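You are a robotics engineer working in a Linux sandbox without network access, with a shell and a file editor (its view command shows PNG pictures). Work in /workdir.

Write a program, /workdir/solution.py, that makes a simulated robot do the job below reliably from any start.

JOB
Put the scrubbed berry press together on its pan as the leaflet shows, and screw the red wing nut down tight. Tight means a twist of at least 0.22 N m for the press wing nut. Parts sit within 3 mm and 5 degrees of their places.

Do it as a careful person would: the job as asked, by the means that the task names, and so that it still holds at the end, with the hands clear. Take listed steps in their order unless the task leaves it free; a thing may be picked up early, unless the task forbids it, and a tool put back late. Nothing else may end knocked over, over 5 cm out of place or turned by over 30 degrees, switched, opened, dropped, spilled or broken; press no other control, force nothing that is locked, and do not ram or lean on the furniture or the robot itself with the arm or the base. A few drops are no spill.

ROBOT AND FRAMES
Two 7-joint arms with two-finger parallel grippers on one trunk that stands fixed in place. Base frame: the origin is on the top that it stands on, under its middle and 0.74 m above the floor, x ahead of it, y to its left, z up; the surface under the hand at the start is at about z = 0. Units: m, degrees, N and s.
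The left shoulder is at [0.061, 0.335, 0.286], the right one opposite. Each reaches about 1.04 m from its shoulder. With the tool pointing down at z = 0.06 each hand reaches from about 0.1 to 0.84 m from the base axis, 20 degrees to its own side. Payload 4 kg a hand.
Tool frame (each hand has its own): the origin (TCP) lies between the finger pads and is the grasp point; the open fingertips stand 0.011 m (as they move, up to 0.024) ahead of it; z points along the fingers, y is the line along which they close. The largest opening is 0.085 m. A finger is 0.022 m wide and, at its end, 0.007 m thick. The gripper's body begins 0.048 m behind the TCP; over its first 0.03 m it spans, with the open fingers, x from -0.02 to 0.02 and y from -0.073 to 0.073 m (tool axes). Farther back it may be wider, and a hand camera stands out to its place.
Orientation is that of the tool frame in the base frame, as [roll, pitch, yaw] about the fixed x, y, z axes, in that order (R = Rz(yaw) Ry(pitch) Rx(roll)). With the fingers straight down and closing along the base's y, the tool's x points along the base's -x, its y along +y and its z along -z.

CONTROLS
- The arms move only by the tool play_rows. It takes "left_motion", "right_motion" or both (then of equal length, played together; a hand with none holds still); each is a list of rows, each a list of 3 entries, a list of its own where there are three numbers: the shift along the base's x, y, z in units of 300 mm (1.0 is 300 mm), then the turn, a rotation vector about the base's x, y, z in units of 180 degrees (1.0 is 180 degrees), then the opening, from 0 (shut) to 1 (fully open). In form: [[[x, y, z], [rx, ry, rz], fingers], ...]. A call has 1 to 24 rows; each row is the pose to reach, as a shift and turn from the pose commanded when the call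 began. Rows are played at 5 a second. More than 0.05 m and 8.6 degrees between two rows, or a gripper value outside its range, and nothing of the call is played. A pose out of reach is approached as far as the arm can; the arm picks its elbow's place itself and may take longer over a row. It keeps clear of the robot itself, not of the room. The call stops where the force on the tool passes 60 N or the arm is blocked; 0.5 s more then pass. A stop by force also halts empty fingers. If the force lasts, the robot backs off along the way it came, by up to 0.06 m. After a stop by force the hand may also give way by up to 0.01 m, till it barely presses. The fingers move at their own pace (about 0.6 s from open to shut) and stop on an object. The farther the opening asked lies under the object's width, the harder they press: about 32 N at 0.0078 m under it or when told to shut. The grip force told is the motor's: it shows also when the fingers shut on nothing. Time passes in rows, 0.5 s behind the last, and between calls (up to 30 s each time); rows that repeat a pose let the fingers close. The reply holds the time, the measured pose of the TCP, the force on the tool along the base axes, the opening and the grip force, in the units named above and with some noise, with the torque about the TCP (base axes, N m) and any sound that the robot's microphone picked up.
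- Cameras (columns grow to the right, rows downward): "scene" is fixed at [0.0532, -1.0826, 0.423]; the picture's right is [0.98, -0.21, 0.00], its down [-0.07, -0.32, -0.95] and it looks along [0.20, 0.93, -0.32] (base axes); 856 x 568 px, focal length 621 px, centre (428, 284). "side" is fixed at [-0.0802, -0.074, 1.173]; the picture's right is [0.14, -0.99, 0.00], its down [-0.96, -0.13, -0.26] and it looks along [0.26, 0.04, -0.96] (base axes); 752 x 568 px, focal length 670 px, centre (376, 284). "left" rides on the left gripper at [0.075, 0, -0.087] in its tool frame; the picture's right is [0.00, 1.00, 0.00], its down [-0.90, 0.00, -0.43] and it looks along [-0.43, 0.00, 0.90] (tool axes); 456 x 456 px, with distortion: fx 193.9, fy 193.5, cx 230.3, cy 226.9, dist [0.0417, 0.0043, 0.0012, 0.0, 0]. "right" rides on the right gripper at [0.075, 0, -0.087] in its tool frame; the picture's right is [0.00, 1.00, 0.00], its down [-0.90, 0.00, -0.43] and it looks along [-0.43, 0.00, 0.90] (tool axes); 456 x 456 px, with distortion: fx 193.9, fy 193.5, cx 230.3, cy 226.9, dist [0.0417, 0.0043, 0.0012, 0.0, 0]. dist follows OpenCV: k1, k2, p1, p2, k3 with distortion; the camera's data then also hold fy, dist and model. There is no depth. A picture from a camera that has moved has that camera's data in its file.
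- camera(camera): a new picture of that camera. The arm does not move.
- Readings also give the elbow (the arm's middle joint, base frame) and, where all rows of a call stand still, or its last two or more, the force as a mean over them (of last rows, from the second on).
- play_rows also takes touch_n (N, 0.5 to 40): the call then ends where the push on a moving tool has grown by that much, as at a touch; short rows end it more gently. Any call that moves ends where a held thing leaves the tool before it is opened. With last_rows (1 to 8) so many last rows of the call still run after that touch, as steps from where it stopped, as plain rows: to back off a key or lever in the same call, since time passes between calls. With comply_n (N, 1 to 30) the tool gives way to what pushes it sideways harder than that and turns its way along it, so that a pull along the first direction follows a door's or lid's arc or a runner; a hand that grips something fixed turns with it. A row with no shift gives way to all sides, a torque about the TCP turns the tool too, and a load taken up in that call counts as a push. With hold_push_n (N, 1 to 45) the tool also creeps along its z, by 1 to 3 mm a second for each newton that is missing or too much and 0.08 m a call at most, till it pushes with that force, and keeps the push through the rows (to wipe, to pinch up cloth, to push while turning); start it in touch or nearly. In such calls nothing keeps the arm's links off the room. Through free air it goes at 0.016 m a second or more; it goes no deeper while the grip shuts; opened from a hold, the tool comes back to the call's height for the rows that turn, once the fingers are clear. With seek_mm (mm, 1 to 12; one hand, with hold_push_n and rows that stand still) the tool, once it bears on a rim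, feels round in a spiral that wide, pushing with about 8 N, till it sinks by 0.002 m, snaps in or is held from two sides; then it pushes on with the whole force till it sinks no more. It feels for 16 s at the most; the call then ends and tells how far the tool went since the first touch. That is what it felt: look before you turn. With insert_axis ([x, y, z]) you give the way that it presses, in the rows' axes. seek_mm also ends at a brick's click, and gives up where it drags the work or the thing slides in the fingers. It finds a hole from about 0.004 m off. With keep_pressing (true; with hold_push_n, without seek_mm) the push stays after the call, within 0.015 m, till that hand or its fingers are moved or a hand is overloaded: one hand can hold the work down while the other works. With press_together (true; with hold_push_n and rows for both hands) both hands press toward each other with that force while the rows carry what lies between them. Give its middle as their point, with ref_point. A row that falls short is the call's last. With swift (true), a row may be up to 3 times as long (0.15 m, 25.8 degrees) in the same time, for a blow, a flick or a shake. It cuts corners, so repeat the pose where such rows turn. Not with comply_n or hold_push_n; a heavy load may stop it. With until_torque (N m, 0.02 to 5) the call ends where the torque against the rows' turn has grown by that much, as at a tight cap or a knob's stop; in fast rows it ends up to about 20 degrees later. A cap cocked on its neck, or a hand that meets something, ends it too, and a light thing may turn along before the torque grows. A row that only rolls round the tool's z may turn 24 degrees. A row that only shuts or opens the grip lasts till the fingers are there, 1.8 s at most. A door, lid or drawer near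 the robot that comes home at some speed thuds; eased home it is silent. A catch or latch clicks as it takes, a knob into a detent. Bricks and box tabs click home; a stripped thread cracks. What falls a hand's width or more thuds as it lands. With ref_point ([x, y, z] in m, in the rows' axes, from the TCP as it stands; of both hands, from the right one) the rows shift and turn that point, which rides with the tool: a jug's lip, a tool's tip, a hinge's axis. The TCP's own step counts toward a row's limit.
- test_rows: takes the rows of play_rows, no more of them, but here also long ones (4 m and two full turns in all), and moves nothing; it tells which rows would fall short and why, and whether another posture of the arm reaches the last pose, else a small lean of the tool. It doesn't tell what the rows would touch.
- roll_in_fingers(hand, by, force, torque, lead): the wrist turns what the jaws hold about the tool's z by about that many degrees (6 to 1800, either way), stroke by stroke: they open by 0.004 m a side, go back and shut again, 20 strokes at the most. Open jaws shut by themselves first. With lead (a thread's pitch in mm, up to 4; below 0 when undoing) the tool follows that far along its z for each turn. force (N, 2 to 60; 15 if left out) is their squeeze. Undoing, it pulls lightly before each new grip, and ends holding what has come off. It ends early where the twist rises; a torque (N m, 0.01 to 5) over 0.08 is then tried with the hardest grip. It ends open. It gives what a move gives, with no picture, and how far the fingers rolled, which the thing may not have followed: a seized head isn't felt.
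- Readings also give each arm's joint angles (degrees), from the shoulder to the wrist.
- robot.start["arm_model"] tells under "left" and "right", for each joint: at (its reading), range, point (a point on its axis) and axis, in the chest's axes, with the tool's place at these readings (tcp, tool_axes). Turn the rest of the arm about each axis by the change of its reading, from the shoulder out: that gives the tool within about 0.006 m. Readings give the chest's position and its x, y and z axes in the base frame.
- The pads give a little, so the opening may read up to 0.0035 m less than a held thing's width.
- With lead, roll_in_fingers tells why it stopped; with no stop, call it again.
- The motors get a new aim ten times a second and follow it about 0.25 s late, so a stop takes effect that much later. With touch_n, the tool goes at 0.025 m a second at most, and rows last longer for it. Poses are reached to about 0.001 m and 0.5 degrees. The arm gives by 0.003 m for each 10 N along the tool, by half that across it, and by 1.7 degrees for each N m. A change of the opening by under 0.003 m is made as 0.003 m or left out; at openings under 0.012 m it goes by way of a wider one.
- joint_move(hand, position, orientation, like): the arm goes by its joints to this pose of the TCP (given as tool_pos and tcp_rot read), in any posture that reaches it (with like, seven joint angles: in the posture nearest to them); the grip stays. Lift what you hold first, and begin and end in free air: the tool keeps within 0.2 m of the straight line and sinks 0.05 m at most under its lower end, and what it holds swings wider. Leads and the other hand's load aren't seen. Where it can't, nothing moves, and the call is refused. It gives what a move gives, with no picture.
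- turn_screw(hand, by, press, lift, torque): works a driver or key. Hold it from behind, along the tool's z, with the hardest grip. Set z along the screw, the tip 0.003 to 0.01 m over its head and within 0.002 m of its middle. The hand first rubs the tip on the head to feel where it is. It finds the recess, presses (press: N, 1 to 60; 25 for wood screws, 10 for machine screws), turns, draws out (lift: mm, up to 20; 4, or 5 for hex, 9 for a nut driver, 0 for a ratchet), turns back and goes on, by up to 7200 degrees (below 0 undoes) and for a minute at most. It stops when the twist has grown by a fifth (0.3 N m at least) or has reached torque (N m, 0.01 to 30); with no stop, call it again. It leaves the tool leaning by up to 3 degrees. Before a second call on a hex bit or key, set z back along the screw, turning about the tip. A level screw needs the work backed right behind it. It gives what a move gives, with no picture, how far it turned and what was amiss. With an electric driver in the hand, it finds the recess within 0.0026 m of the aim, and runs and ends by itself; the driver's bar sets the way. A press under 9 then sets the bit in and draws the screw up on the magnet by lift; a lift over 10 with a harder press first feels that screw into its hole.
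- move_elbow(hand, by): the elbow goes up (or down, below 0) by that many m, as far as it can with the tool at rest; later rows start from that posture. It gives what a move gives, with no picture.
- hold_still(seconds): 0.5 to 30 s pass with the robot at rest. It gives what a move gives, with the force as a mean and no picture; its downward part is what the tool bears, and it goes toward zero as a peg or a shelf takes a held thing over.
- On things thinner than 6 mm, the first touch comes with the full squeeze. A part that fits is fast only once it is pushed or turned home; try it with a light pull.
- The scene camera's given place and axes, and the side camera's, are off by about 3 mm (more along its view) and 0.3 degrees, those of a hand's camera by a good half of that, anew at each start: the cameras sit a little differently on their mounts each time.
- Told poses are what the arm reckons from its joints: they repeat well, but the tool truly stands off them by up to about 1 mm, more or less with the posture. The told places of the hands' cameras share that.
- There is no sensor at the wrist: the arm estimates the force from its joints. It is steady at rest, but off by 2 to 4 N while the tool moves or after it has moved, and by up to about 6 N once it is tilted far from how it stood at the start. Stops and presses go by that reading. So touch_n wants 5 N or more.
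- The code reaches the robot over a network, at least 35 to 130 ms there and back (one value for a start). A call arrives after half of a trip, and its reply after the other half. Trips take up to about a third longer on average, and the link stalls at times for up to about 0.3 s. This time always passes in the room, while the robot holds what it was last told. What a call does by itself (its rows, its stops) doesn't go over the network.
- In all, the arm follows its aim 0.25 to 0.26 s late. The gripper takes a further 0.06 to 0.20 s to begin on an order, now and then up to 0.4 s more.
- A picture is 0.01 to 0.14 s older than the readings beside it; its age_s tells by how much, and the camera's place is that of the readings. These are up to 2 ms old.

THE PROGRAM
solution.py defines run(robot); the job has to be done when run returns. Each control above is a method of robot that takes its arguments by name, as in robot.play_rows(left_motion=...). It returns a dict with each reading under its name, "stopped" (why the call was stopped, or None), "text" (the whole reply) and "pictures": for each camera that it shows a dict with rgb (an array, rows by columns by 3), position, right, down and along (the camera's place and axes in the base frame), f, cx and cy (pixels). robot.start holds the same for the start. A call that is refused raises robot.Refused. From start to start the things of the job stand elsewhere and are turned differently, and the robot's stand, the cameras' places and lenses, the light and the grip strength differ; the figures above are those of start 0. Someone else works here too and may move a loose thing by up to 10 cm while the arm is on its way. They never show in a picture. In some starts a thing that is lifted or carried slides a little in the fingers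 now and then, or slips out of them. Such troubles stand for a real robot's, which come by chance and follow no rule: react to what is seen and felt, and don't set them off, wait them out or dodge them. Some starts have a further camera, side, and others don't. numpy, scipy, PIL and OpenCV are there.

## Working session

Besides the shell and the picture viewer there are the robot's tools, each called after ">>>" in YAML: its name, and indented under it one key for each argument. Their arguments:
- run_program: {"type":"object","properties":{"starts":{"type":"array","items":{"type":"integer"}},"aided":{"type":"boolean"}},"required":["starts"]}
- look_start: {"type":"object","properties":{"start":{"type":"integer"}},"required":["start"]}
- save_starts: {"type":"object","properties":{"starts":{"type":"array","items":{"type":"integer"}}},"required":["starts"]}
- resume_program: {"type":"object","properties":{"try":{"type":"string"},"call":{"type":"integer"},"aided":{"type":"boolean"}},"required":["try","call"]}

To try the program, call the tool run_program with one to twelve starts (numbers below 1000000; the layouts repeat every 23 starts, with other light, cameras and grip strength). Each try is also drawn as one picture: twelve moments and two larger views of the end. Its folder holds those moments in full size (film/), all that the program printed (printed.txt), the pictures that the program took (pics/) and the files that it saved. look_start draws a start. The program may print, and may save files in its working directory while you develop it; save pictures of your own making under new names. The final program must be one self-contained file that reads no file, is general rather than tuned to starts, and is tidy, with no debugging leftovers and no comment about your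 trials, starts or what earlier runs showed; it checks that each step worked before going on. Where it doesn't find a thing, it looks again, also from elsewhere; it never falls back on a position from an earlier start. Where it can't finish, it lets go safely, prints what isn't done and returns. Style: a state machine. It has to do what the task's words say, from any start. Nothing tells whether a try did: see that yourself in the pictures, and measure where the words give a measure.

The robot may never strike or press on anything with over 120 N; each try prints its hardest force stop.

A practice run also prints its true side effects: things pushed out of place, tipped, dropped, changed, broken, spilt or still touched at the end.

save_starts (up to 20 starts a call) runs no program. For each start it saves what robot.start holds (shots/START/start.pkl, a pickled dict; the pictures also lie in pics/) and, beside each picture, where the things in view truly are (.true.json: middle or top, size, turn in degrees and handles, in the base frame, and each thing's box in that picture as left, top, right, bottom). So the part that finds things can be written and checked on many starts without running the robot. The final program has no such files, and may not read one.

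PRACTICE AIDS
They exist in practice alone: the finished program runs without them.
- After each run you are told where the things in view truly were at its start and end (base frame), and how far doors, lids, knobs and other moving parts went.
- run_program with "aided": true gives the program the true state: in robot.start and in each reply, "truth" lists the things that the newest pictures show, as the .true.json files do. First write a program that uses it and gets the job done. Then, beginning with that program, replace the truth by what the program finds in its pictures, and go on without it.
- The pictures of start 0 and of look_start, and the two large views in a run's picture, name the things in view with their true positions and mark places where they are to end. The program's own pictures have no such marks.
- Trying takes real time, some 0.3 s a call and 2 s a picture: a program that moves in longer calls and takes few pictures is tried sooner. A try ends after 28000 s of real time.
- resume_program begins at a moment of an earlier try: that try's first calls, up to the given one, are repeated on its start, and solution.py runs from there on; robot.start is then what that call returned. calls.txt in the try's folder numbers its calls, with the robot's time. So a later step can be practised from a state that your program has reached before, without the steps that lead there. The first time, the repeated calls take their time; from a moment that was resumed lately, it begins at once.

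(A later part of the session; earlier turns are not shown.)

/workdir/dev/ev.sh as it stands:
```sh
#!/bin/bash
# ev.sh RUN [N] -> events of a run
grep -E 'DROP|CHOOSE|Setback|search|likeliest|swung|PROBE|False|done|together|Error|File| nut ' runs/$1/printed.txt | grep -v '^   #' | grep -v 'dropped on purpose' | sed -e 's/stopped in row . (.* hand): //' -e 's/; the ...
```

>>> run_program:
  starts: [37,38,39,40,41,42,43,44,45,46,47,48]
  aided: true

```text
start 37: the program ran to its end; ended at 1755 s after 888 calls; force stops 3, the hardest at 65 N; side effects: none; picture: runs/026_start37/film.png
truly, at the start (base frame, m): outlet strainer middle [0.395, -0.216, 0.018], turned 74.0 degrees; drain plate middle [0.188, -0.225, 0.01], turned 135.0 degrees; wooden press plate middle [0.27, -0.452, 0.015], turned 104.0 degrees; spacer block middle [0.414, -0.289, 0.011], turned 3.0 degrees; spacer block middle [0.572, -0.279, 0.011], turned 18.0 degrees; spacer block middle [0.124, -0.078, 0.011], turned -95.0 degrees; thrust collar middle [0.374, -0.478, 0.005], turned 164.0 degrees; oak stave middle [0.106, 0.237, 0.054], turned -88.0 degrees; oak stave middle [0.152, 0.239, 0.054], turned -88.0 degrees; oak stave middle [0.198, 0.241, 0.054], turned -88.0 degrees; oak stave middle [0.244, 0.243, 0.054], turned -88.0 degrees; oak stave middle [0.109, 0.171, 0.054], turned -88.0 degrees; oak stave middle [0.155, 0.173, 0.054], turned -88.0 degrees; oak stave middle [0.201, 0.175, 0.054], turned -88.0 degrees; oak stave middle [0.247, 0.177, 0.054], turned -88.0 degrees; basket hoop middle [0.388, 0.412, 0.022], turned -146.0 degrees
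truly, at the end (base frame, m): outlet strainer middle [0.174, -0.025, 0.061], turned -33.0 degrees; drain plate middle [0.264, -0.025, 0.065], turned 118.0 degrees; wooden press plate middle [0.265, -0.025, 0.074], turned 166.0 degrees; spacer block middle [0.265, -0.025, 0.1], turned 48.0 degrees; spacer block middle [0.266, -0.024, 0.122], turned 78.0 degrees; spacer block middle [0.265, -0.026, 0.144], turned -53.0 degrees; thrust collar middle [0.265, -0.024, 0.16], turned 105.0 degrees; oak stave middle [0.304, 0.015, 0.103], turned 135.0 degrees; oak stave middle [0.225, 0.014, 0.103], turned 45.0 degrees; oak stave middle [0.321, -0.025, 0.103], turned -90.0 degrees; oak stave middle [0.304, -0.064, 0.103], turned -135.0 degrees; oak stave middle [0.265, 0.035, 0.103], turned -180.0 degrees; oak stave middle [0.265, -0.079, 0.103], turned 180.0 degrees; oak stave middle [0.226, -0.064, 0.103], turned -45.0 degrees; oak stave middle [0.209, -0.025, 0.103], turned -90.0 degrees; basket hoop middle [0.265, -0.024, 0.163], turned 90.0 degrees

start 38: the program ran to its end; ended at 1406 s after 722 calls; force stops 0; side effects: none; picture: runs/026_start38/film.png
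truly, at the start (base frame, m): outlet strainer middle [0.172, 0.132, 0.018], turned 106.0 degrees; drain plate middle [0.15, -0.033, 0.01], turned 68.0 degrees; wooden press plate middle [0.195, -0.405, 0.015], turned 110.0 degrees; spacer block middle [0.146, -0.216, 0.011], turned -114.0 degrees; spacer block middle [0.369, -0.501, 0.011], turned -122.0 degrees; spacer block middle [0.468, -0.287, 0.011], turned 143.0 degrees; thrust collar middle [0.363, -0.23, 0.005], turned -7.0 degrees; oak stave middle [0.248, 0.247, 0.054], turned -91.0 degrees; oak stave middle [0.294, 0.246, 0.054], turned -91.0 degrees; oak stave middle [0.34, 0.245, 0.054], turned -91.0 degrees; oak stave middle [0.386, 0.243, 0.054], turned -91.0 degrees; oak stave middle [0.246, 0.181, 0.054], turned -91.0 degrees; oak stave middle [0.292, 0.18, 0.054], turned -91.0 degrees; oak stave middle [0.338, 0.179, 0.054], turned -91.0 degrees; oak stave middle [0.384, 0.177, 0.054], turned -91.0 degrees; basket hoop middle [0.266, 0.441, 0.022], turned 92.0 degrees
truly, at the end (base frame, m): outlet strainer middle [0.224, -0.026, 0.061], turned -59.0 degrees; drain plate middle [0.314, -0.026, 0.065], turned 7.0 degrees; wooden press plate middle [0.315, -0.026, 0.074], turned 140.0 degrees; spacer block middle [0.314, -0.025, 0.144], turned -174.0 degrees; spacer block middle [0.314, -0.025, 0.122], turned -81.0 degrees; spacer block middle [0.315, -0.025, 0.1], turned -172.0 degrees; thrust collar middle [0.315, -0.025, 0.16], turned 39.0 degrees; oak stave middle [0.371, -0.025, 0.103], turned -90.0 degrees; oak stave middle [0.275, 0.015, 0.103], turned -135.0 degrees; oak stave middle [0.355, 0.014, 0.103], turned -45.0 degrees; oak stave middle [0.315, 0.03, 0.103], turned 0.0 degrees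; oak stave middle [0.26, -0.025, 0.103], turned -90.0 degrees; oak stave middle [0.276, -0.064, 0.103], turned -45.0 degrees; oak stave middle [0.315, -0.081, 0.103], turned 180.0 degrees; oak stave middle [0.355, -0.065, 0.103], turned -135.0 degrees; basket hoop middle [0.317, -0.025, 0.155], turned -90.0 degrees

start 39: the program ran to its end; ended at 1456 s after 758 calls; force stops 0; side effects: none; picture: runs/026_start39/film.png
truly, at the start (base frame, m): outlet strainer middle [0.199, -0.389, 0.018], turned -59.0 degrees; drain plate middle [0.29, -0.287, 0.01], turned -130.0 degrees; wooden press plate middle [0.324, -0.484, 0.015], turned -106.0 degrees; spacer block middle [0.167, -0.035, 0.011], turned 117.0 degrees; spacer block middle [0.494, -0.276, 0.011], turned 50.0 degrees; spacer block middle [0.113, -0.124, 0.011], turned 123.0 degrees; thrust collar middle [0.459, -0.187, 0.005], turned -48.0 degrees; oak stave middle [0.184, 0.231, 0.054], turned -90.0 degrees; oak stave middle [0.23, 0.231, 0.054], turned -90.0 degrees; oak stave middle [0.276, 0.231, 0.054], turned -90.0 degrees; oak stave middle [0.322, 0.231, 0.054], turned -90.0 degrees; oak stave middle [0.183, 0.165, 0.054], turned -90.0 degrees; oak stave middle [0.229, 0.165, 0.054], turned -90.0 degrees; oak stave middle [0.275, 0.165, 0.054], turned -90.0 degrees; oak stave middle [0.321, 0.165, 0.054], turned -90.0 degrees; basket hoop middle [0.251, 0.387, 0.022], turned -177.0 degrees
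truly, at the end (base frame, m): outlet strainer middle [0.225, -0.025, 0.061], turned 60.0 degrees; drain plate middle [0.315, -0.025, 0.065], turned -149.0 degrees; wooden press plate middle [0.315, -0.025, 0.074], turned 179.0 degrees; spacer block middle [0.315, -0.026, 0.144], turned 148.0 degrees; spacer block middle [0.316, -0.025, 0.1], turned 95.0 degrees; spacer block middle [0.315, -0.026, 0.122], turned 154.0 degrees; thrust collar middle [0.315, -0.026, 0.16], turned -93.0 degrees; oak stave middle [0.276, 0.014, 0.103], turned -135.0 degrees; oak stave middle [0.354, 0.015, 0.103], turned -45.0 degrees; oak stave middle [0.315, 0.031, 0.103], turned 180.0 degrees; oak stave middle [0.315, -0.081, 0.103], turned 180.0 degrees; oak stave middle [0.371, -0.025, 0.103], turned -90.0 degrees; oak stave middle [0.354, -0.065, 0.103], turned 45.0 degrees; oak stave middle [0.275, -0.065, 0.103], turned 135.0 degrees; oak stave middle [0.259, -0.025, 0.103], turned 90.0 degrees; basket hoop middle [0.315, -0.025, 0.155], turned -90.0 degrees

start 40: the program ran to its end; ended at 1262 s after 646 calls; force stops 0; side effects: none; picture: runs/026_start40/film.png
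truly, at the start (base frame, m): outlet strainer middle [0.144, 0.12, 0.018], turned 149.0 degrees; drain plate middle [0.127, -0.001, 0.01], turned 16.0 degrees; wooden press plate middle [0.136, -0.209, 0.015], turned 61.0 degrees; spacer block middle [0.277, -0.006, 0.011], turned -7.0 degrees; spacer block middle [0.419, -0.002, 0.011], turned -92.0 degrees; spacer block middle [0.281, -0.112, 0.011], turned 170.0 degrees; thrust collar middle [0.398, -0.181, 0.005], turned -76.0 degrees; oak stave middle [0.298, 0.409, 0.054], turned -82.0 degrees; oak stave middle [0.344, 0.415, 0.054], turned -82.0 degrees; oak stave middle [0.389, 0.422, 0.054], turned -82.0 degrees; oak stave middle [0.435, 0.428, 0.054], turned -82.0 degrees; oak stave middle [0.307, 0.344, 0.054], turned -82.0 degrees; oak stave middle [0.353, 0.35, 0.054], turned -82.0 degrees; oak stave middle [0.398, 0.356, 0.054], turned -82.0 degrees; oak stave middle [0.444, 0.362, 0.054], turned -82.0 degrees; basket hoop middle [0.327, 0.584, 0.022], turned -179.0 degrees
truly, at the end (base frame, m): outlet strainer middle [0.224, 0.175, 0.061], turned -31.0 degrees; drain plate middle [0.315, 0.175, 0.065], turned -12.0 degrees; wooden press plate middle [0.315, 0.175, 0.074], turned 1.0 degrees; spacer block middle [0.315, 0.176, 0.122], turned -7.0 degrees; spacer block middle [0.315, 0.175, 0.1], turned -91.0 degrees; spacer block middle [0.316, 0.175, 0.144], turned 140.0 degrees; thrust collar middle [0.315, 0.174, 0.16], turned -121.0 degrees; oak stave middle [0.276, 0.215, 0.103], turned -135.0 degrees; oak stave middle [0.316, 0.231, 0.103], turned 180.0 degrees; oak stave middle [0.355, 0.214, 0.103], turned 135.0 degrees; oak stave middle [0.315, 0.119, 0.103], turned 180.0 degrees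; oak stave middle [0.259, 0.174, 0.103], turned -90.0 degrees; oak stave middle [0.276, 0.135, 0.103], turned -45.0 degrees; oak stave middle [0.371, 0.174, 0.103], turned -90.0 degrees; oak stave middle [0.355, 0.135, 0.103], turned -135.0 degrees; basket hoop middle [0.315, 0.175, 0.155], turned 90.0 degrees

start 41: the program ran to its end; ended at 1370 s after 691 calls; force stops 0; side effects: none; picture: runs/026_start41/film.png
truly, at the start (base frame, m): outlet strainer middle [0.315, -0.276, 0.018], turned 106.0 degrees; drain plate middle [0.125, 0.042, 0.01], turned -4.0 degrees; wooden press plate middle [0.408, -0.441, 0.015], turned 78.0 degrees; spacer block middle [0.386, -0.213, 0.011], turned 56.0 degrees; spacer block middle [0.22, -0.216, 0.011], turned -31.0 degrees; spacer block middle [0.54, -0.314, 0.011], turned 43.0 degrees; thrust collar middle [0.515, -0.433, 0.005], turned -20.0 degrees; oak stave middle [0.286, 0.24, 0.054], turned -89.0 degrees; oak stave middle [0.332, 0.241, 0.054], turned -89.0 degrees; oak stave middle [0.378, 0.242, 0.054], turned -89.0 degrees; oak stave middle [0.424, 0.243, 0.054], turned -89.0 degrees; oak stave middle [0.288, 0.174, 0.054], turned -89.0 degrees; oak stave middle [0.334, 0.175, 0.054], turned -89.0 degrees; oak stave middle [0.38, 0.176, 0.054], turned -89.0 degrees; oak stave middle [0.426, 0.177, 0.054], turned -89.0 degrees; basket hoop middle [0.474, 0.396, 0.022], turned -30.0 degrees
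truly, at the end (base frame, m): outlet strainer middle [0.225, -0.024, 0.061], turned -58.0 degrees; drain plate middle [0.315, -0.025, 0.065], turned -18.0 degrees; wooden press plate middle [0.315, -0.024, 0.074], turned 153.0 degrees; spacer block middle [0.315, -0.025, 0.1], turned 86.0 degrees; spacer block middle [0.315, -0.025, 0.122], turned -60.0 degrees; spacer block middle [0.315, -0.025, 0.144], turned 90.0 degrees; thrust collar middle [0.316, -0.026, 0.16], turned 56.0 degrees; oak stave middle [0.371, -0.025, 0.103], turned -90.0 degrees; oak stave middle [0.275, 0.014, 0.103], turned -135.0 degrees; oak stave middle [0.315, 0.031, 0.103], turned 0.0 degrees; oak stave middle [0.355, 0.014, 0.103], turned -45.0 degrees; oak stave middle [0.259, -0.025, 0.103], turned -90.0 degrees; oak stave middle [0.275, -0.064, 0.103], turned -45.0 degrees; oak stave middle [0.315, -0.081, 0.103], turned 180.0 degrees; oak stave middle [0.355, -0.065, 0.103], turned 45.0 degrees; basket hoop middle [0.314, -0.026, 0.155], turned -90.0 degrees

start 42: the program ran to its end; ended at 1615 s after 762 calls; force stops 0; side effects: none; picture: runs/026_start42/film.png
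truly, at the start (base frame, m): outlet strainer middle [0.198, 0.075, 0.018], turned -39.0 degrees; drain plate middle [0.089, -0.121, 0.01], turned 27.0 degrees; wooden press plate middle [0.227, -0.278, 0.015], turned -161.0 degrees; spacer block middle [0.626, -0.143, 0.011], turned 163.0 degrees; spacer block middle [0.493, 0.006, 0.011], turned 169.0 degrees; spacer block middle [0.128, 0.168, 0.011], turned 176.0 degrees; thrust collar middle [0.41, -0.187, 0.005], turned -94.0 degrees; oak stave middle [0.189, 0.444, 0.054], turned -91.0 degrees; oak stave middle [0.235, 0.443, 0.054], turned -91.0 degrees; oak stave middle [0.281, 0.442, 0.054], turned -91.0 degrees; oak stave middle [0.327, 0.441, 0.054], turned -91.0 degrees; oak stave middle [0.188, 0.378, 0.054], turned -91.0 degrees; oak stave middle [0.234, 0.377, 0.054], turned -91.0 degrees; oak stave middle [0.28, 0.376, 0.054], turned -91.0 degrees; oak stave middle [0.326, 0.375, 0.054], turned -91.0 degrees; basket hoop middle [0.274, 0.598, 0.022], turned -79.0 degrees
truly, at the end (base frame, m): outlet strainer middle [0.224, 0.175, 0.061], turned -36.0 degrees; drain plate middle [0.315, 0.175, 0.065], turned -47.0 degrees; wooden press plate middle [0.315, 0.175, 0.074], turned -176.0 degrees; spacer block middle [0.315, 0.175, 0.122], turned -151.0 degrees; spacer block middle [0.315, 0.175, 0.1], turned -162.0 degrees; spacer block middle [0.315, 0.175, 0.144], turned 161.0 degrees; thrust collar middle [0.315, 0.175, 0.16], turned 176.0 degrees; oak stave middle [0.316, 0.231, 0.103], turned -180.0 degrees; oak stave middle [0.355, 0.214, 0.103], turned 135.0 degrees; oak stave middle [0.371, 0.174, 0.103], turned 90.0 degrees; oak stave middle [0.354, 0.135, 0.103], turned -135.0 degrees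; oak stave middle [0.276, 0.214, 0.103], turned -135.0 degrees; oak stave middle [0.316, 0.119, 0.103], turned 0.0 degrees; oak stave middle [0.259, 0.175, 0.103], turned -90.0 degrees; oak stave middle [0.276, 0.135, 0.103], turned -45.0 degrees; basket hoop middle [0.314, 0.174, 0.155], turned 90.0 degrees

start 43: the program ran to its end; ended at 1375 s after 705 calls; force stops 0; side effects: none; picture: runs/026_start43/film.png
truly, at the start (base frame, m): outlet strainer middle [0.256, -0.198, 0.018], turned 45.0 degrees; drain plate middle [0.149, -0.038, 0.01], turned -16.0 degrees; wooden press plate middle [0.162, -0.182, 0.015], turned -162.0 degrees; spacer block middle [0.28, -0.032, 0.011], turned 119.0 degrees; spacer block middle [0.427, -0.003, 0.011], turned 65.0 degrees; spacer block middle [0.387, -0.215, 0.011], turned 126.0 degrees; thrust collar middle [0.531, -0.123, 0.005], turned 131.0 degrees; oak stave middle [0.271, 0.402, 0.054], turned -94.0 degrees; oak stave middle [0.317, 0.399, 0.054], turned -94.0 degrees; oak stave middle [0.363, 0.396, 0.054], turned -94.0 degrees; oak stave middle [0.409, 0.393, 0.054], turned -94.0 degrees; oak stave middle [0.267, 0.336, 0.054], turned -94.0 degrees; oak stave middle [0.313, 0.333, 0.054], turned -94.0 degrees; oak stave middle [0.359, 0.33, 0.054], turned -94.0 degrees; oak stave middle [0.405, 0.327, 0.054], turned -94.0 degrees; basket hoop middle [0.418, 0.62, 0.022], turned -35.0 degrees
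truly, at the end (base frame, m): outlet strainer middle [0.225, 0.176, 0.061], turned -149.0 degrees; drain plate middle [0.314, 0.175, 0.065], turned -61.0 degrees; wooden press plate middle [0.315, 0.175, 0.074], turned 153.0 degrees; spacer block middle [0.314, 0.175, 0.122], turned 105.0 degrees; spacer block middle [0.314, 0.175, 0.1], turned 62.0 degrees; spacer block middle [0.315, 0.175, 0.144], turned 142.0 degrees; thrust collar middle [0.316, 0.175, 0.16], turned 176.0 degrees; oak stave middle [0.276, 0.215, 0.103], turned -135.0 degrees; oak stave middle [0.315, 0.231, 0.103], turned -180.0 degrees; oak stave middle [0.355, 0.214, 0.103], turned 135.0 degrees; oak stave middle [0.371, 0.175, 0.103], turned -89.0 degrees; oak stave middle [0.259, 0.175, 0.103], turned -90.0 degrees; oak stave middle [0.275, 0.136, 0.103], turned -45.0 degrees; oak stave middle [0.315, 0.119, 0.103], turned 180.0 degrees; oak stave middle [0.354, 0.135, 0.103], turned -135.0 degrees; basket hoop middle [0.315, 0.174, 0.155], turned -90.0 degrees

start 44: the program ran to its end; ended at 1225 s after 649 calls; force stops 0; side effects: none; picture: runs/026_start44/film.png
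truly, at the start (base frame, m): outlet strainer middle [0.107, 0.034, 0.018], turned 107.0 degrees; drain plate middle [0.357, -0.386, 0.01], turned 130.0 degrees; wooden press plate middle [0.163, -0.216, 0.015], turned -157.0 degrees; spacer block middle [0.206, -0.418, 0.011], turned -140.0 degrees; spacer block middle [0.605, -0.365, 0.011], turned -148.0 degrees; spacer block middle [0.152, -0.081, 0.011], turned 28.0 degrees; thrust collar middle [0.356, -0.21, 0.005], turned 109.0 degrees; oak stave middle [0.282, 0.314, 0.054], turned -86.0 degrees; oak stave middle [0.328, 0.318, 0.054], turned -86.0 degrees; oak stave middle [0.374, 0.321, 0.054], turned -86.0 degrees; oak stave middle [0.42, 0.325, 0.054], turned -86.0 degrees; oak stave middle [0.287, 0.248, 0.054], turned -86.0 degrees; oak stave middle [0.333, 0.252, 0.054], turned -86.0 degrees; oak stave middle [0.379, 0.255, 0.054], turned -86.0 degrees; oak stave middle [0.425, 0.259, 0.054], turned -86.0 degrees; basket hoop middle [0.425, 0.46, 0.022], turned -161.0 degrees
truly, at the end (base frame, m): outlet strainer middle [0.225, 0.026, 0.061], turned -88.0 degrees; drain plate middle [0.315, 0.025, 0.065], turned -172.0 degrees; wooden press plate middle [0.316, 0.024, 0.074], turned 142.0 degrees; spacer block middle [0.315, 0.025, 0.122], turned -124.0 degrees; spacer block middle [0.315, 0.025, 0.1], turned -87.0 degrees; spacer block middle [0.315, 0.025, 0.144], turned -31.0 degrees; thrust collar middle [0.315, 0.025, 0.16], turned 150.0 degrees; oak stave middle [0.276, 0.065, 0.103], turned 45.0 degrees; oak stave middle [0.315, 0.081, 0.103], turned 0.0 degrees; oak stave middle [0.355, 0.064, 0.103], turned 135.0 degrees; oak stave middle [0.355, -0.014, 0.103], turned -135.0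 degrees; oak stave middle [0.259, 0.025, 0.103], turned -90.0 degrees; oak stave middle [0.275, -0.015, 0.103], turned -45.0 degrees; oak stave middle [0.371, 0.025, 0.103], turned -90.0 degrees; oak stave middle [0.315, -0.031, 0.103], turned 0.0 degrees; basket hoop middle [0.315, 0.025, 0.155], turned 90.0 degrees

start 45: the program ran to its end; ended at 1407 s after 721 calls; force stops 0; side effects: none; picture: runs/026_start45/film.png
truly, at the start (base frame, m): outlet strainer middle [0.456, -0.147, 0.018], turned -159.0 degrees; drain plate middle [0.158, -0.241, 0.01], turned 89.0 degrees; wooden press plate middle [0.176, -0.472, 0.015], turned -118.0 degrees; spacer block middle [0.333, -0.435, 0.011], turned -159.0 degrees; spacer block middle [0.213, -0.339, 0.011], turned -119.0 degrees; spacer block middle [0.386, -0.219, 0.011], turned -174.0 degrees; thrust collar middle [0.339, -0.323, 0.005], turned -115.0 degrees; oak stave middle [0.135, 0.111, 0.054], turned -66.0 degrees; oak stave middle [0.177, 0.129, 0.054], turned -66.0 degrees; oak stave middle [0.219, 0.148, 0.054], turned -66.0 degrees; oak stave middle [0.261, 0.166, 0.054], turned -66.0 degrees; oak stave middle [0.161, 0.05, 0.054], turned -66.0 degrees; oak stave middle [0.203, 0.069, 0.054], turned -66.0 degrees; oak stave middle [0.245, 0.087, 0.054], turned -66.0 degrees; oak stave middle [0.288, 0.105, 0.054], turned -66.0 degrees; basket hoop middle [0.372, 0.341, 0.022], turned -11.0 degrees
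truly, at the end (base frame, m): outlet strainer middle [0.224, -0.075, 0.061], turned 65.0 degrees; drain plate middle [0.314, -0.075, 0.065], turned 58.0 degrees; wooden press plate middle [0.315, -0.075, 0.074], turned -58.0 degrees; spacer block middle [0.314, -0.075, 0.122], turned -100.0 degrees; spacer block middle [0.314, -0.076, 0.144], turned -135.0 degrees; spacer block middle [0.315, -0.075, 0.1], turned -144.0 degrees; thrust collar middle [0.316, -0.076, 0.16], turned -130.0 degrees; oak stave middle [0.371, -0.076, 0.103], turned -90.0 degrees; oak stave middle [0.355, -0.114, 0.103], turned -136.0 degrees; oak stave middle [0.315, -0.019, 0.103], turned 180.0 degrees; oak stave middle [0.276, -0.036, 0.103], turned 45.0 degrees; oak stave middle [0.275, -0.114, 0.103], turned -45.0 degrees; oak stave middle [0.259, -0.075, 0.103], turned -90.0 degrees; oak stave middle [0.315, -0.131, 0.103], turned 180.0 degrees; oak stave middle [0.354, -0.035, 0.103], turned -45.0 degrees; basket hoop middle [0.316, -0.075, 0.155], turned -90.0 degrees

start 46: the program ran to its end; ended at 1609 s after 619 calls; force stops 0; side effects: none; picture: runs/026_start46/film.png
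truly, at the start (base frame, m): outlet strainer middle [0.116, -0.115, 0.018], turned -11.0 degrees; drain plate middle [0.23, -0.389, 0.01], turned -20.0 degrees; wooden press plate middle [0.192, -0.564, 0.015], turned 39.0 degrees; spacer block middle [0.468, -0.235, 0.011], turned -9.0 degrees; spacer block middle [0.437, -0.318, 0.011], turned -116.0 degrees; spacer block middle [0.349, -0.556, 0.011], turned -2.0 degrees; thrust collar middle [0.143, -0.203, 0.005], turned 23.0 degrees; oak stave middle [0.197, 0.141, 0.054], turned -98.0 degrees; oak stave middle [0.243, 0.135, 0.054], turned -98.0 degrees; oak stave middle [0.288, 0.128, 0.054], turned -98.0 degrees; oak stave middle [0.334, 0.122, 0.054], turned -98.0 degrees; oak stave middle [0.188, 0.075, 0.054], turned -98.0 degrees; oak stave middle [0.234, 0.069, 0.054], turned -98.0 degrees; oak stave middle [0.279, 0.063, 0.054], turned -98.0 degrees; oak stave middle [0.325, 0.057, 0.054], turned -98.0 degrees; basket hoop middle [0.286, 0.307, 0.022], turned -79.0 degrees
truly, at the end (base frame, m): outlet strainer middle [0.225, -0.125, 0.061], turned 169.0 degrees; drain plate middle [0.315, -0.125, 0.065], turned -37.0 degrees; wooden press plate middle [0.315, -0.125, 0.074], turned -8.0 degrees; spacer block middle [0.315, -0.125, 0.122], turned 37.0 degrees; spacer block middle [0.315, -0.125, 0.1], turned 15.0 degrees; spacer block middle [0.315, -0.125, 0.144], turned 59.0 degrees; thrust collar middle [0.143, -0.203, 0.005], turned 23.0 degrees; oak stave middle [0.197, 0.141, 0.054], turned -98.0 degrees; oak stave middle [0.243, 0.135, 0.054], turned -98.0 degrees; oak stave middle [0.288, 0.128, 0.054], turned -98.0 degrees; oak stave middle [0.334, 0.122, 0.054], turned -98.0 degrees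; oak stave middle [0.194, 0.087, 0.06], turned -97.0 degrees; oak stave middle [0.234, 0.069, 0.054], turned -98.0 degrees; oak stave middle [0.275, -0.165, 0.103], turned 135.0 degrees; oak stave middle [0.259, -0.125, 0.103], turned -90.0 degrees; basket hoop middle [0.286, 0.307, 0.022], turned -79.0 degrees

start 47: the program ran to its end; ended at 1307 s after 679 calls; force stops 0; side effects: none; picture: runs/026_start47/film.png
truly, at the start (base frame, m): outlet strainer middle [0.199, -0.27, 0.018], turned 151.0 degrees; drain plate middle [0.257, -0.413, 0.01], turned -34.0 degrees; wooden press plate middle [0.227, -0.573, 0.015], turned -120.0 degrees; spacer block middle [0.497, -0.352, 0.011], turned 105.0 degrees; spacer block middle [0.441, -0.19, 0.011], turned -91.0 degrees; spacer block middle [0.332, -0.292, 0.011], turned 60.0 degrees; thrust collar middle [0.581, -0.35, 0.005], turned -69.0 degrees; oak stave middle [0.124, 0.108, 0.054], turned -91.0 degrees; oak stave middle [0.17, 0.107, 0.054], turned -91.0 degrees; oak stave middle [0.216, 0.107, 0.054], turned -91.0 degrees; oak stave middle [0.262, 0.106, 0.054], turned -91.0 degrees; oak stave middle [0.123, 0.042, 0.054], turned -91.0 degrees; oak stave middle [0.169, 0.041, 0.054], turned -91.0 degrees; oak stave middle [0.215, 0.041, 0.054], turned -91.0 degrees; oak stave middle [0.261, 0.04, 0.054], turned -91.0 degrees; basket hoop middle [0.367, 0.343, 0.022], turned -69.0 degrees
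truly, at the end (base frame, m): outlet strainer middle [0.225, -0.126, 0.061], turned -75.0 degrees; drain plate middle [0.314, -0.125, 0.065], turned -29.0 degrees; wooden press plate middle [0.314, -0.125, 0.074], turned -30.0 degrees; spacer block middle [0.314, -0.125, 0.1], turned 105.0 degrees; spacer block middle [0.315, -0.125, 0.144], turned -60.0 degrees; spacer block middle [0.315, -0.124, 0.122], turned 79.0 degrees; thrust collar middle [0.314, -0.125, 0.16], turned -9.0 degrees; oak stave middle [0.355, -0.164, 0.103], turned -135.0 degrees; oak stave middle [0.355, -0.085, 0.103], turned -45.0 degrees; oak stave middle [0.371, -0.125, 0.103], turned -90.0 degrees; oak stave middle [0.315, -0.069, 0.103], turned -180.0 degrees; oak stave middle [0.276, -0.085, 0.103], turned -135.0 degrees; oak stave middle [0.276, -0.165, 0.103], turned 135.0 degrees; oak stave middle [0.315, -0.181, 0.103], turned -180.0 degrees; oak stave middle [0.259, -0.125, 0.103], turned 90.0 degrees; basket hoop middle [0.315, -0.125, 0.155], turned 90.0 degrees

start 48: the program ran to its end; ended at 1447 s after 730 calls; force stops 0; side effects: none; picture: runs/026_start48/film.png
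truly, at the start (base frame, m): outlet strainer middle [0.128, 0.281, 0.018], turned 106.0 degrees; drain plate middle [0.203, -0.095, 0.01], turned -122.0 degrees; wooden press plate middle [0.3, -0.234, 0.015], turned -75.0 degrees; spacer block middle [0.142, 0.027, 0.011], turned -55.0 degrees; spacer block middle [0.321, -0.111, 0.011], turned -97.0 degrees; spacer block middle [0.337, 0.007, 0.011], turned -22.0 degrees; thrust collar middle [0.13, -0.217, 0.005], turned 25.0 degrees; oak stave middle [0.311, 0.389, 0.054], turned -89.0 degrees; oak stave middle [0.357, 0.389, 0.054], turned -89.0 degrees; oak stave middle [0.403, 0.39, 0.054], turned -89.0 degrees; oak stave middle [0.449, 0.391, 0.054], turned -89.0 degrees; oak stave middle [0.312, 0.323, 0.054], turned -89.0 degrees; oak stave middle [0.358, 0.323, 0.054], turned -89.0 degrees; oak stave middle [0.404, 0.324, 0.054], turned -89.0 degrees; oak stave middle [0.45, 0.325, 0.054], turned -89.0 degrees; basket hoop middle [0.345, 0.598, 0.022], turned 132.0 degrees
truly, at the end (base frame, m): outlet strainer middle [0.225, 0.176, 0.061], turned -44.0 degrees; drain plate middle [0.315, 0.175, 0.065], turned -151.0 degrees; wooden press plate middle [0.315, 0.175, 0.074], turned -60.0 degrees; spacer block middle [0.315, 0.175, 0.122], turned -86.0 degrees; spacer block middle [0.315, 0.174, 0.144], turned -112.0 degrees; spacer block middle [0.315, 0.175, 0.1], turned -37.0 degrees; thrust collar middle [0.315, 0.175, 0.16], turned 39.0 degrees; oak stave middle [0.275, 0.214, 0.103], turned -135.0 degrees; oak stave middle [0.315, 0.231, 0.103], turned -180.0 degrees; oak stave middle [0.355, 0.214, 0.103], turned 135.0 degrees; oak stave middle [0.355, 0.136, 0.103], turned -135.0 degrees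; oak stave middle [0.315, 0.119, 0.103], turned -180.0 degrees; oak stave middle [0.259, 0.175, 0.103], turned -90.0 degrees; oak stave middle [0.275, 0.135, 0.103], turned -45.0 degrees; oak stave middle [0.371, 0.175, 0.103], turned -90.0 degrees; basket hoop middle [0.316, 0.175, 0.155], turned 90.0 degrees
```

```bash
cd /workdir; for s in 38 39 40 41 42 43 44 45 47 48; do echo "== $s"; dev/ev.sh 026_start$s 200 | grep -v "CHOOSE.* [0-9]* \(left\|right\)\| nut [0-9]\|likeliest\|found wing\|sight wing nut True\|release wing"; grep -c ' nut [0-9]* torque' runs/026_start$s/printed.txt;  grep ' nut [0-9]* torque' runs/026_start$s/printed.txt | tail -1; done
```

```text
== 38
@71 CHOOSE drain plate ASIDE right grip 4 course 0.0 tilt 0 to tilt 0 cost 1.0 [150.8, -32.5]
@183 sight spacer False [0.02, 95.0] [0.0, 0.0]
Setback in approach: the spacer is not where it was
@193 search spacer [372.7, -438.2, 11.0] tilt 0 err [-0.3, -1.2, 0.0] tilt 0
The press is put together. Its wing nut is down and took 1.05 N m.
20
@718 nut 17 torque 1.05 z 1.0 lag 45 [0.78, 143.0] q7 88
== 39
@67 PROBE 0.0986
@73 PROBE 0.0985
@145 sight spacer False [-0.0, 95.0] [0.0, 0.0]
Setback in approach: the spacer is not where it was
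@155 search spacer [188.0, -146.0, 11.0] tilt 0 err [-1.0, -1.0, 0.0] tilt 0
The press is put together. Its wing nut is down and took 0.87 N m.
28
@754 nut 22 torque 0.87 z -1.1 lag 44 [0.77, 144.0] q7 9
== 40
The press is put together. Its wing nut is down and took 1.34 N m.
16
@642 nut 15 torque 1.34 z 0.1 lag 44 [0.75, 145.0] q7 68
== 41
@64 CHOOSE drain plate ASIDE right grip 4 course 0.006 tilt 0 to tilt 0 cost 1.3 [124.6, 42.9]
@148 sight spacer False [-0.02, 95.0] [0.0, 0.0]
Setback in approach: the spacer is not where it was
@158 search spacer [474.7, -327.6, 11.0] tilt 0 err [-0.3, -0.6, 0.0] tilt 0
@512 CHOOSE wing nut ASIDE right grip 3 course 0.0 tilt 0 to tilt 0 cost 0.9 [224.1, -393.9]
The press is put together. Its wing nut is down and took 1.11 N m.
15
@688 nut 14 torque 1.11 z -0.6 lag 45 [0.77, 144.0] q7 -10
== 42
@42 sight strainer False [0.26, 43.0] [0.0, 0.0] err [-7.8, -7.2, -1.5] tilt 0
Setback in approach: the strainer is not where it was
@60 search strainer [197.3, 75.3, 16.5] tilt 0 err [-0.7, 0.3, -1.5] tilt 0
@230 sight stave False [0.28, 88.0] [-0.5, 0.3] err [-0.6, 0.6, -0.5] tilt 0
Setback in approach: the stave is not where it was
@246 search stave [233.4, 376.4, 53.5] tilt 0 err [-0.6, -0.6, -0.5] tilt 0
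@249 sight stave False [0.2, 88.0] [0.2, -0.7] err [-1.2, 0.4, -0.5] tilt 0
Setback in approach: the stave is not where it was
@266 search stave [279.4, 375.9, 53.5] tilt 0 err [-0.6, -0.1, -0.5] tilt 0
@542 CHOOSE wing nut ASIDE left grip 1 course 0.0 tilt 0 to tilt 0 cost 1.0 [369.9, 11.5]
The press is put together. Its wing nut is down and took 1.33 N m.
19
@758 nut 14 torque 1.33 z -1.9 lag 44 [0.81, 134.0] q7 -4
== 43
The press is put together. Its wing nut is down and took 1.38 N m.
25
@702 nut 21 torque 1.38 z 0.2 lag 44 [0.82, 145.0] q7 -43
== 44
The press is put together. Its wing nut is down and took 0.71 N m.
17
@646 nut 15 torque 0.71 z -0.3 lag 45 [0.77, 146.0] q7 -4
== 45
The press is put together. Its wing nut is down and took 0.53 N m.
26
@718 nut 18 torque 0.53 z -0.4 lag 44 [0.8, 146.0] q7 8
== 47
@159 sight spacer False [0.01, 95.0] [0.0, 0.0]
Setback in approach: the spacer is not where it was
@169 search spacer [329.6, -361.2, 11.0] tilt 0 err [0.6, -0.2, 0.0] tilt 0
The press is put together. Its wing nut is down and took 1.22 N m.
18
@675 nut 15 torque 1.22 z -0.5 lag 43 [0.75, 146.0] q7 -1
== 48
Setback in grasp: the held thing left the tool
@88 search drain plate [202.6, -94.6, 10.4] tilt 0 err [-0.4, -0.6, 0.4] tilt 0
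The press is put together. Its wing nut is down and took 0.81 N m.
24
@726 nut 18 torque 0.81 z -2.1 lag 44 [0.83, 134.0] q7 41
```

```bash
cd /workdir; for s in 37 46; do echo "== $s"; dev/ev.sh 026_start$s 200 | grep -v "CHOOSE [dpo].* [0-9]* \(left\|right\)\|CHOOSE sp\| nut [0-9]\|found wing\|sight wing nut True\|release wing" | head -60; done
```

```text
== 37
@37 CHOOSE strainer 0 right grip 0 course 0.0 tilt 0 to tilt 0 cost 0.7 [395.3, -216.8]
@97 sight press plate False [-0.0, 170.0] [0.0, 0.0]
Setback in approach: the press plate is not where it was
@108 likeliest [(0.89, 835, 0), (0.03, 780, 0)]
@108 search press plate [198.5, -416.5, 15.0] tilt 0 err [-0.5, -0.5, 0.0] tilt 0
@219 CHOOSE stave 6 left grip 1 course 0.0 tilt 0 to tilt 0 cost 0.7 [246.4, 176.2]
@247 CHOOSE stave 7 left grip 1 course 0.0 tilt 0 to tilt 0 cost 0.9 [200.9, 174.2]
@273 CHOOSE stave 8 left grip 1 course 0.0 tilt 0 to tilt 0 cost 1.0 [155.0, 171.9]
@300 CHOOSE stave 9 left grip 1 course 0.0 tilt 0 to tilt 0 cost 1.1 [243.8, 242.0]
@326 CHOOSE stave 10 right grip 0 course 0.0 tilt 0 to tilt 0 cost 0.8 [198.4, 240.1]
@356 CHOOSE stave 11 right grip 2 course 0.0 tilt 0 to tilt 0 cost 0.7 [151.8, 238.4]
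@361 sight stave False [0.28, 92.0] [-0.1, -0.2] err [-0.5, 0.3, -0.5] tilt 0
Setback in approach: the stave is not where it was
@369 likeliest [(0.55, 360, 0), (0.54, 359, 0), (0.53, 363, 89), (0.52, 372, 90), (0.37, 270, 8)]
@369 search stave [151.8, 238.5, 53.5] tilt 0 err [-0.2, -0.5, -0.5] tilt 0
@369 CHOOSE stave 11 right grip 1 course 0.0 tilt 0 to tilt 0 cost 0.9 [105.9, 236.5]
@397 CHOOSE stave 12 right grip 1 course 0.0 tilt 0 to tilt 0 cost 0.9 [108.7, 171.2]
@425 CHOOSE stave 13 right grip 1 course 0.0 tilt 0 to tilt 0 cost 1.0 [152.1, 238.7]
@455 PROBE 0.1658
@461 PROBE 0.1657
@467 PROBE 0.1655
@475 PROBE 0.1653
@483 PROBE 0.1654
@490 PROBE 0.1675
@499 CHOOSE hoop 14 left grip 0 course 0.0 tilt 0 to tilt 0 cost 1.0 [389.0, 411.5]
@530 CHOOSE collar 15 left grip 1 course 0.006 tilt 0 to tilt 0 cost 1.0 [374.1, -477.7]
@558 CHOOSE wing nut ASIDE left grip 7 course 0.0 tilt 0 to tilt 0 cost 0.9 [384.3, -122.9]
Setback in carry: the force on the tool passed its limit at 63 N (the readings are from after the stop)
Setback in carry: the force on the tool passed its limit at 65 N (the readings are from after the stop)
Setback in carry: the arm was blocked
@604 likeliest [(0.71, 442, 90), (0.0, 631, 0)]
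@604 search wing nut [298.7, -162.2, 15.5] tilt 90
@604 CHOOSE wing nut ASIDE left grip 21 course 0.0 tilt 90 to tilt 90 cost 0.9 [285.9, -153.0]
@617 swung [-4.8, 0.0, -14.1, 0.0, 13.4, -0.0] sup 0.09 tilt 90.7
Setback in carry: the force on the tool passed its limit at 62 N (the readings are from after the stop)
Setback in carry: no way to the seat of the wing nut
Setback in carry: the held thing left the tool
@637 likeliest [(0.84, 646, 0), (0.0, 292, 30)]
@637 search wing nut [147.5, -541.2, 15.7] tilt 0
@637 CHOOSE wing nut ASIDE right grip 3 course 0.0 tilt 0 to tilt 0 cost 1.2 [147.5, -541.2]
The press is put together. Its wing nut is down and took 0.90 N m.
== 46
@37 CHOOSE strainer 0 left grip 0 course 0.0 tilt 0 to tilt 0 cost 0.7 [116.5, -114.8]
Setback in grasp: the held thing left the tool
@144 likeliest [(0.84, 464, 0), (-0.07, 475, 0)]
@144 search spacer [392.0, -322.3, 11.0] tilt 0 err [-0.0, -0.3, 0.0] tilt 180
@223 CHOOSE stave 6 right grip 0 course 0.0 tilt 0 to tilt 0 cost 0.6 [324.7, 56.2]
@251 CHOOSE stave 7 right grip 0 course 0.0 tilt 0 to tilt 0 cost 0.6 [279.3, 62.8]
@279 CHOOSE stave 8 right grip 0 course 0.0 tilt 0 to tilt 0 cost 0.7 [188.2, 75.4]
Setback in grasp: the held thing left the tool
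@300 likeliest [(0.4, 534, 18), (0.35, 461, 13), (0.3, 532, 36), (0.24, 368, 1), (0.24, 321, 9)]
Setback in search: the stave was not found
@335 likeliest [(0.53, 494, 17), (0.49, 558, 19), (0.47, 550, 19), (0.4, 549, 16), (0.39, 520, 16)]
Setback in search: the stave was not found
@366 likeliest [(0.46, 494, 20), (0.43, 500, 19), (0.42, 476, 19), (0.4, 488, 20), (0.38, 389, 2)]
Setback in search: the stave was not found
@375 likeliest [(0.37, 445, 18), (0.36, 321, 90), (0.35, 514, 8), (0.29, 458, 9), (0.27, 586, 29)]
Setback in search: the stave was not found
@408 likeliest [(0.43, 508, 19), (0.42, 551, 21), (0.41, 496, 12), (0.37, 523, 20), (0.36, 548, 23)]
Setback in search: the stave was not found
@439 likeliest [(0.43, 555, 19), (0.35, 485, 12), (0.25, 369, 13), (0.2, 478, 6), (0.19, 340, 1)]
Setback in search: the stave was not found
@448 likeliest [(0.42, 474, 20), (0.32, 576, 35), (0.32, 568, 29), (0.3, 534, 13), (0.29, 480, 19)]
Setback in search: the stave was not found
@479 likeliest [(0.47, 540, 17), (0.42, 549, 19), (0.33, 378, 31), (0.31, 333, 18), (0.3, 353, 18)]
Setback in search: the stave was not found
@512 likeliest [(0.47, 529, 20), (0.37, 492, 13), (0.32, 414, 147), (0.29, 477, 19), (0.28, 569, 34)]
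Setback in search: the stave was not found
@521 likeliest [(0.41, 518, 18), (0.34, 500, 12), (0.26, 459, 18), (0.25, 343, 40), (0.22, 320, 7)]
Setback in search: the stave was not found
@552 likeliest [(0.41, 564, 18), (0.38, 573, 17), (0.31, 288, 92), (0.29, 390, 15), (0.27, 372, 106)]
Setback in search: the stave was not found
@585 likeliest [(0.0, 0, 8), (0.0, 0, 0)]
Setback in search: the stave was not found
@596 likeliest [(0.43, 540, 19), (0.39, 521, 22), (0.32, 576, 20), (0.23, 550, 22), (0.22, 520, 22)]
Setback in search: the stave was not found
Not done. Not in place: 6 x stave, 1 x hoop, 1 x collar, 1 x wing nut.
```

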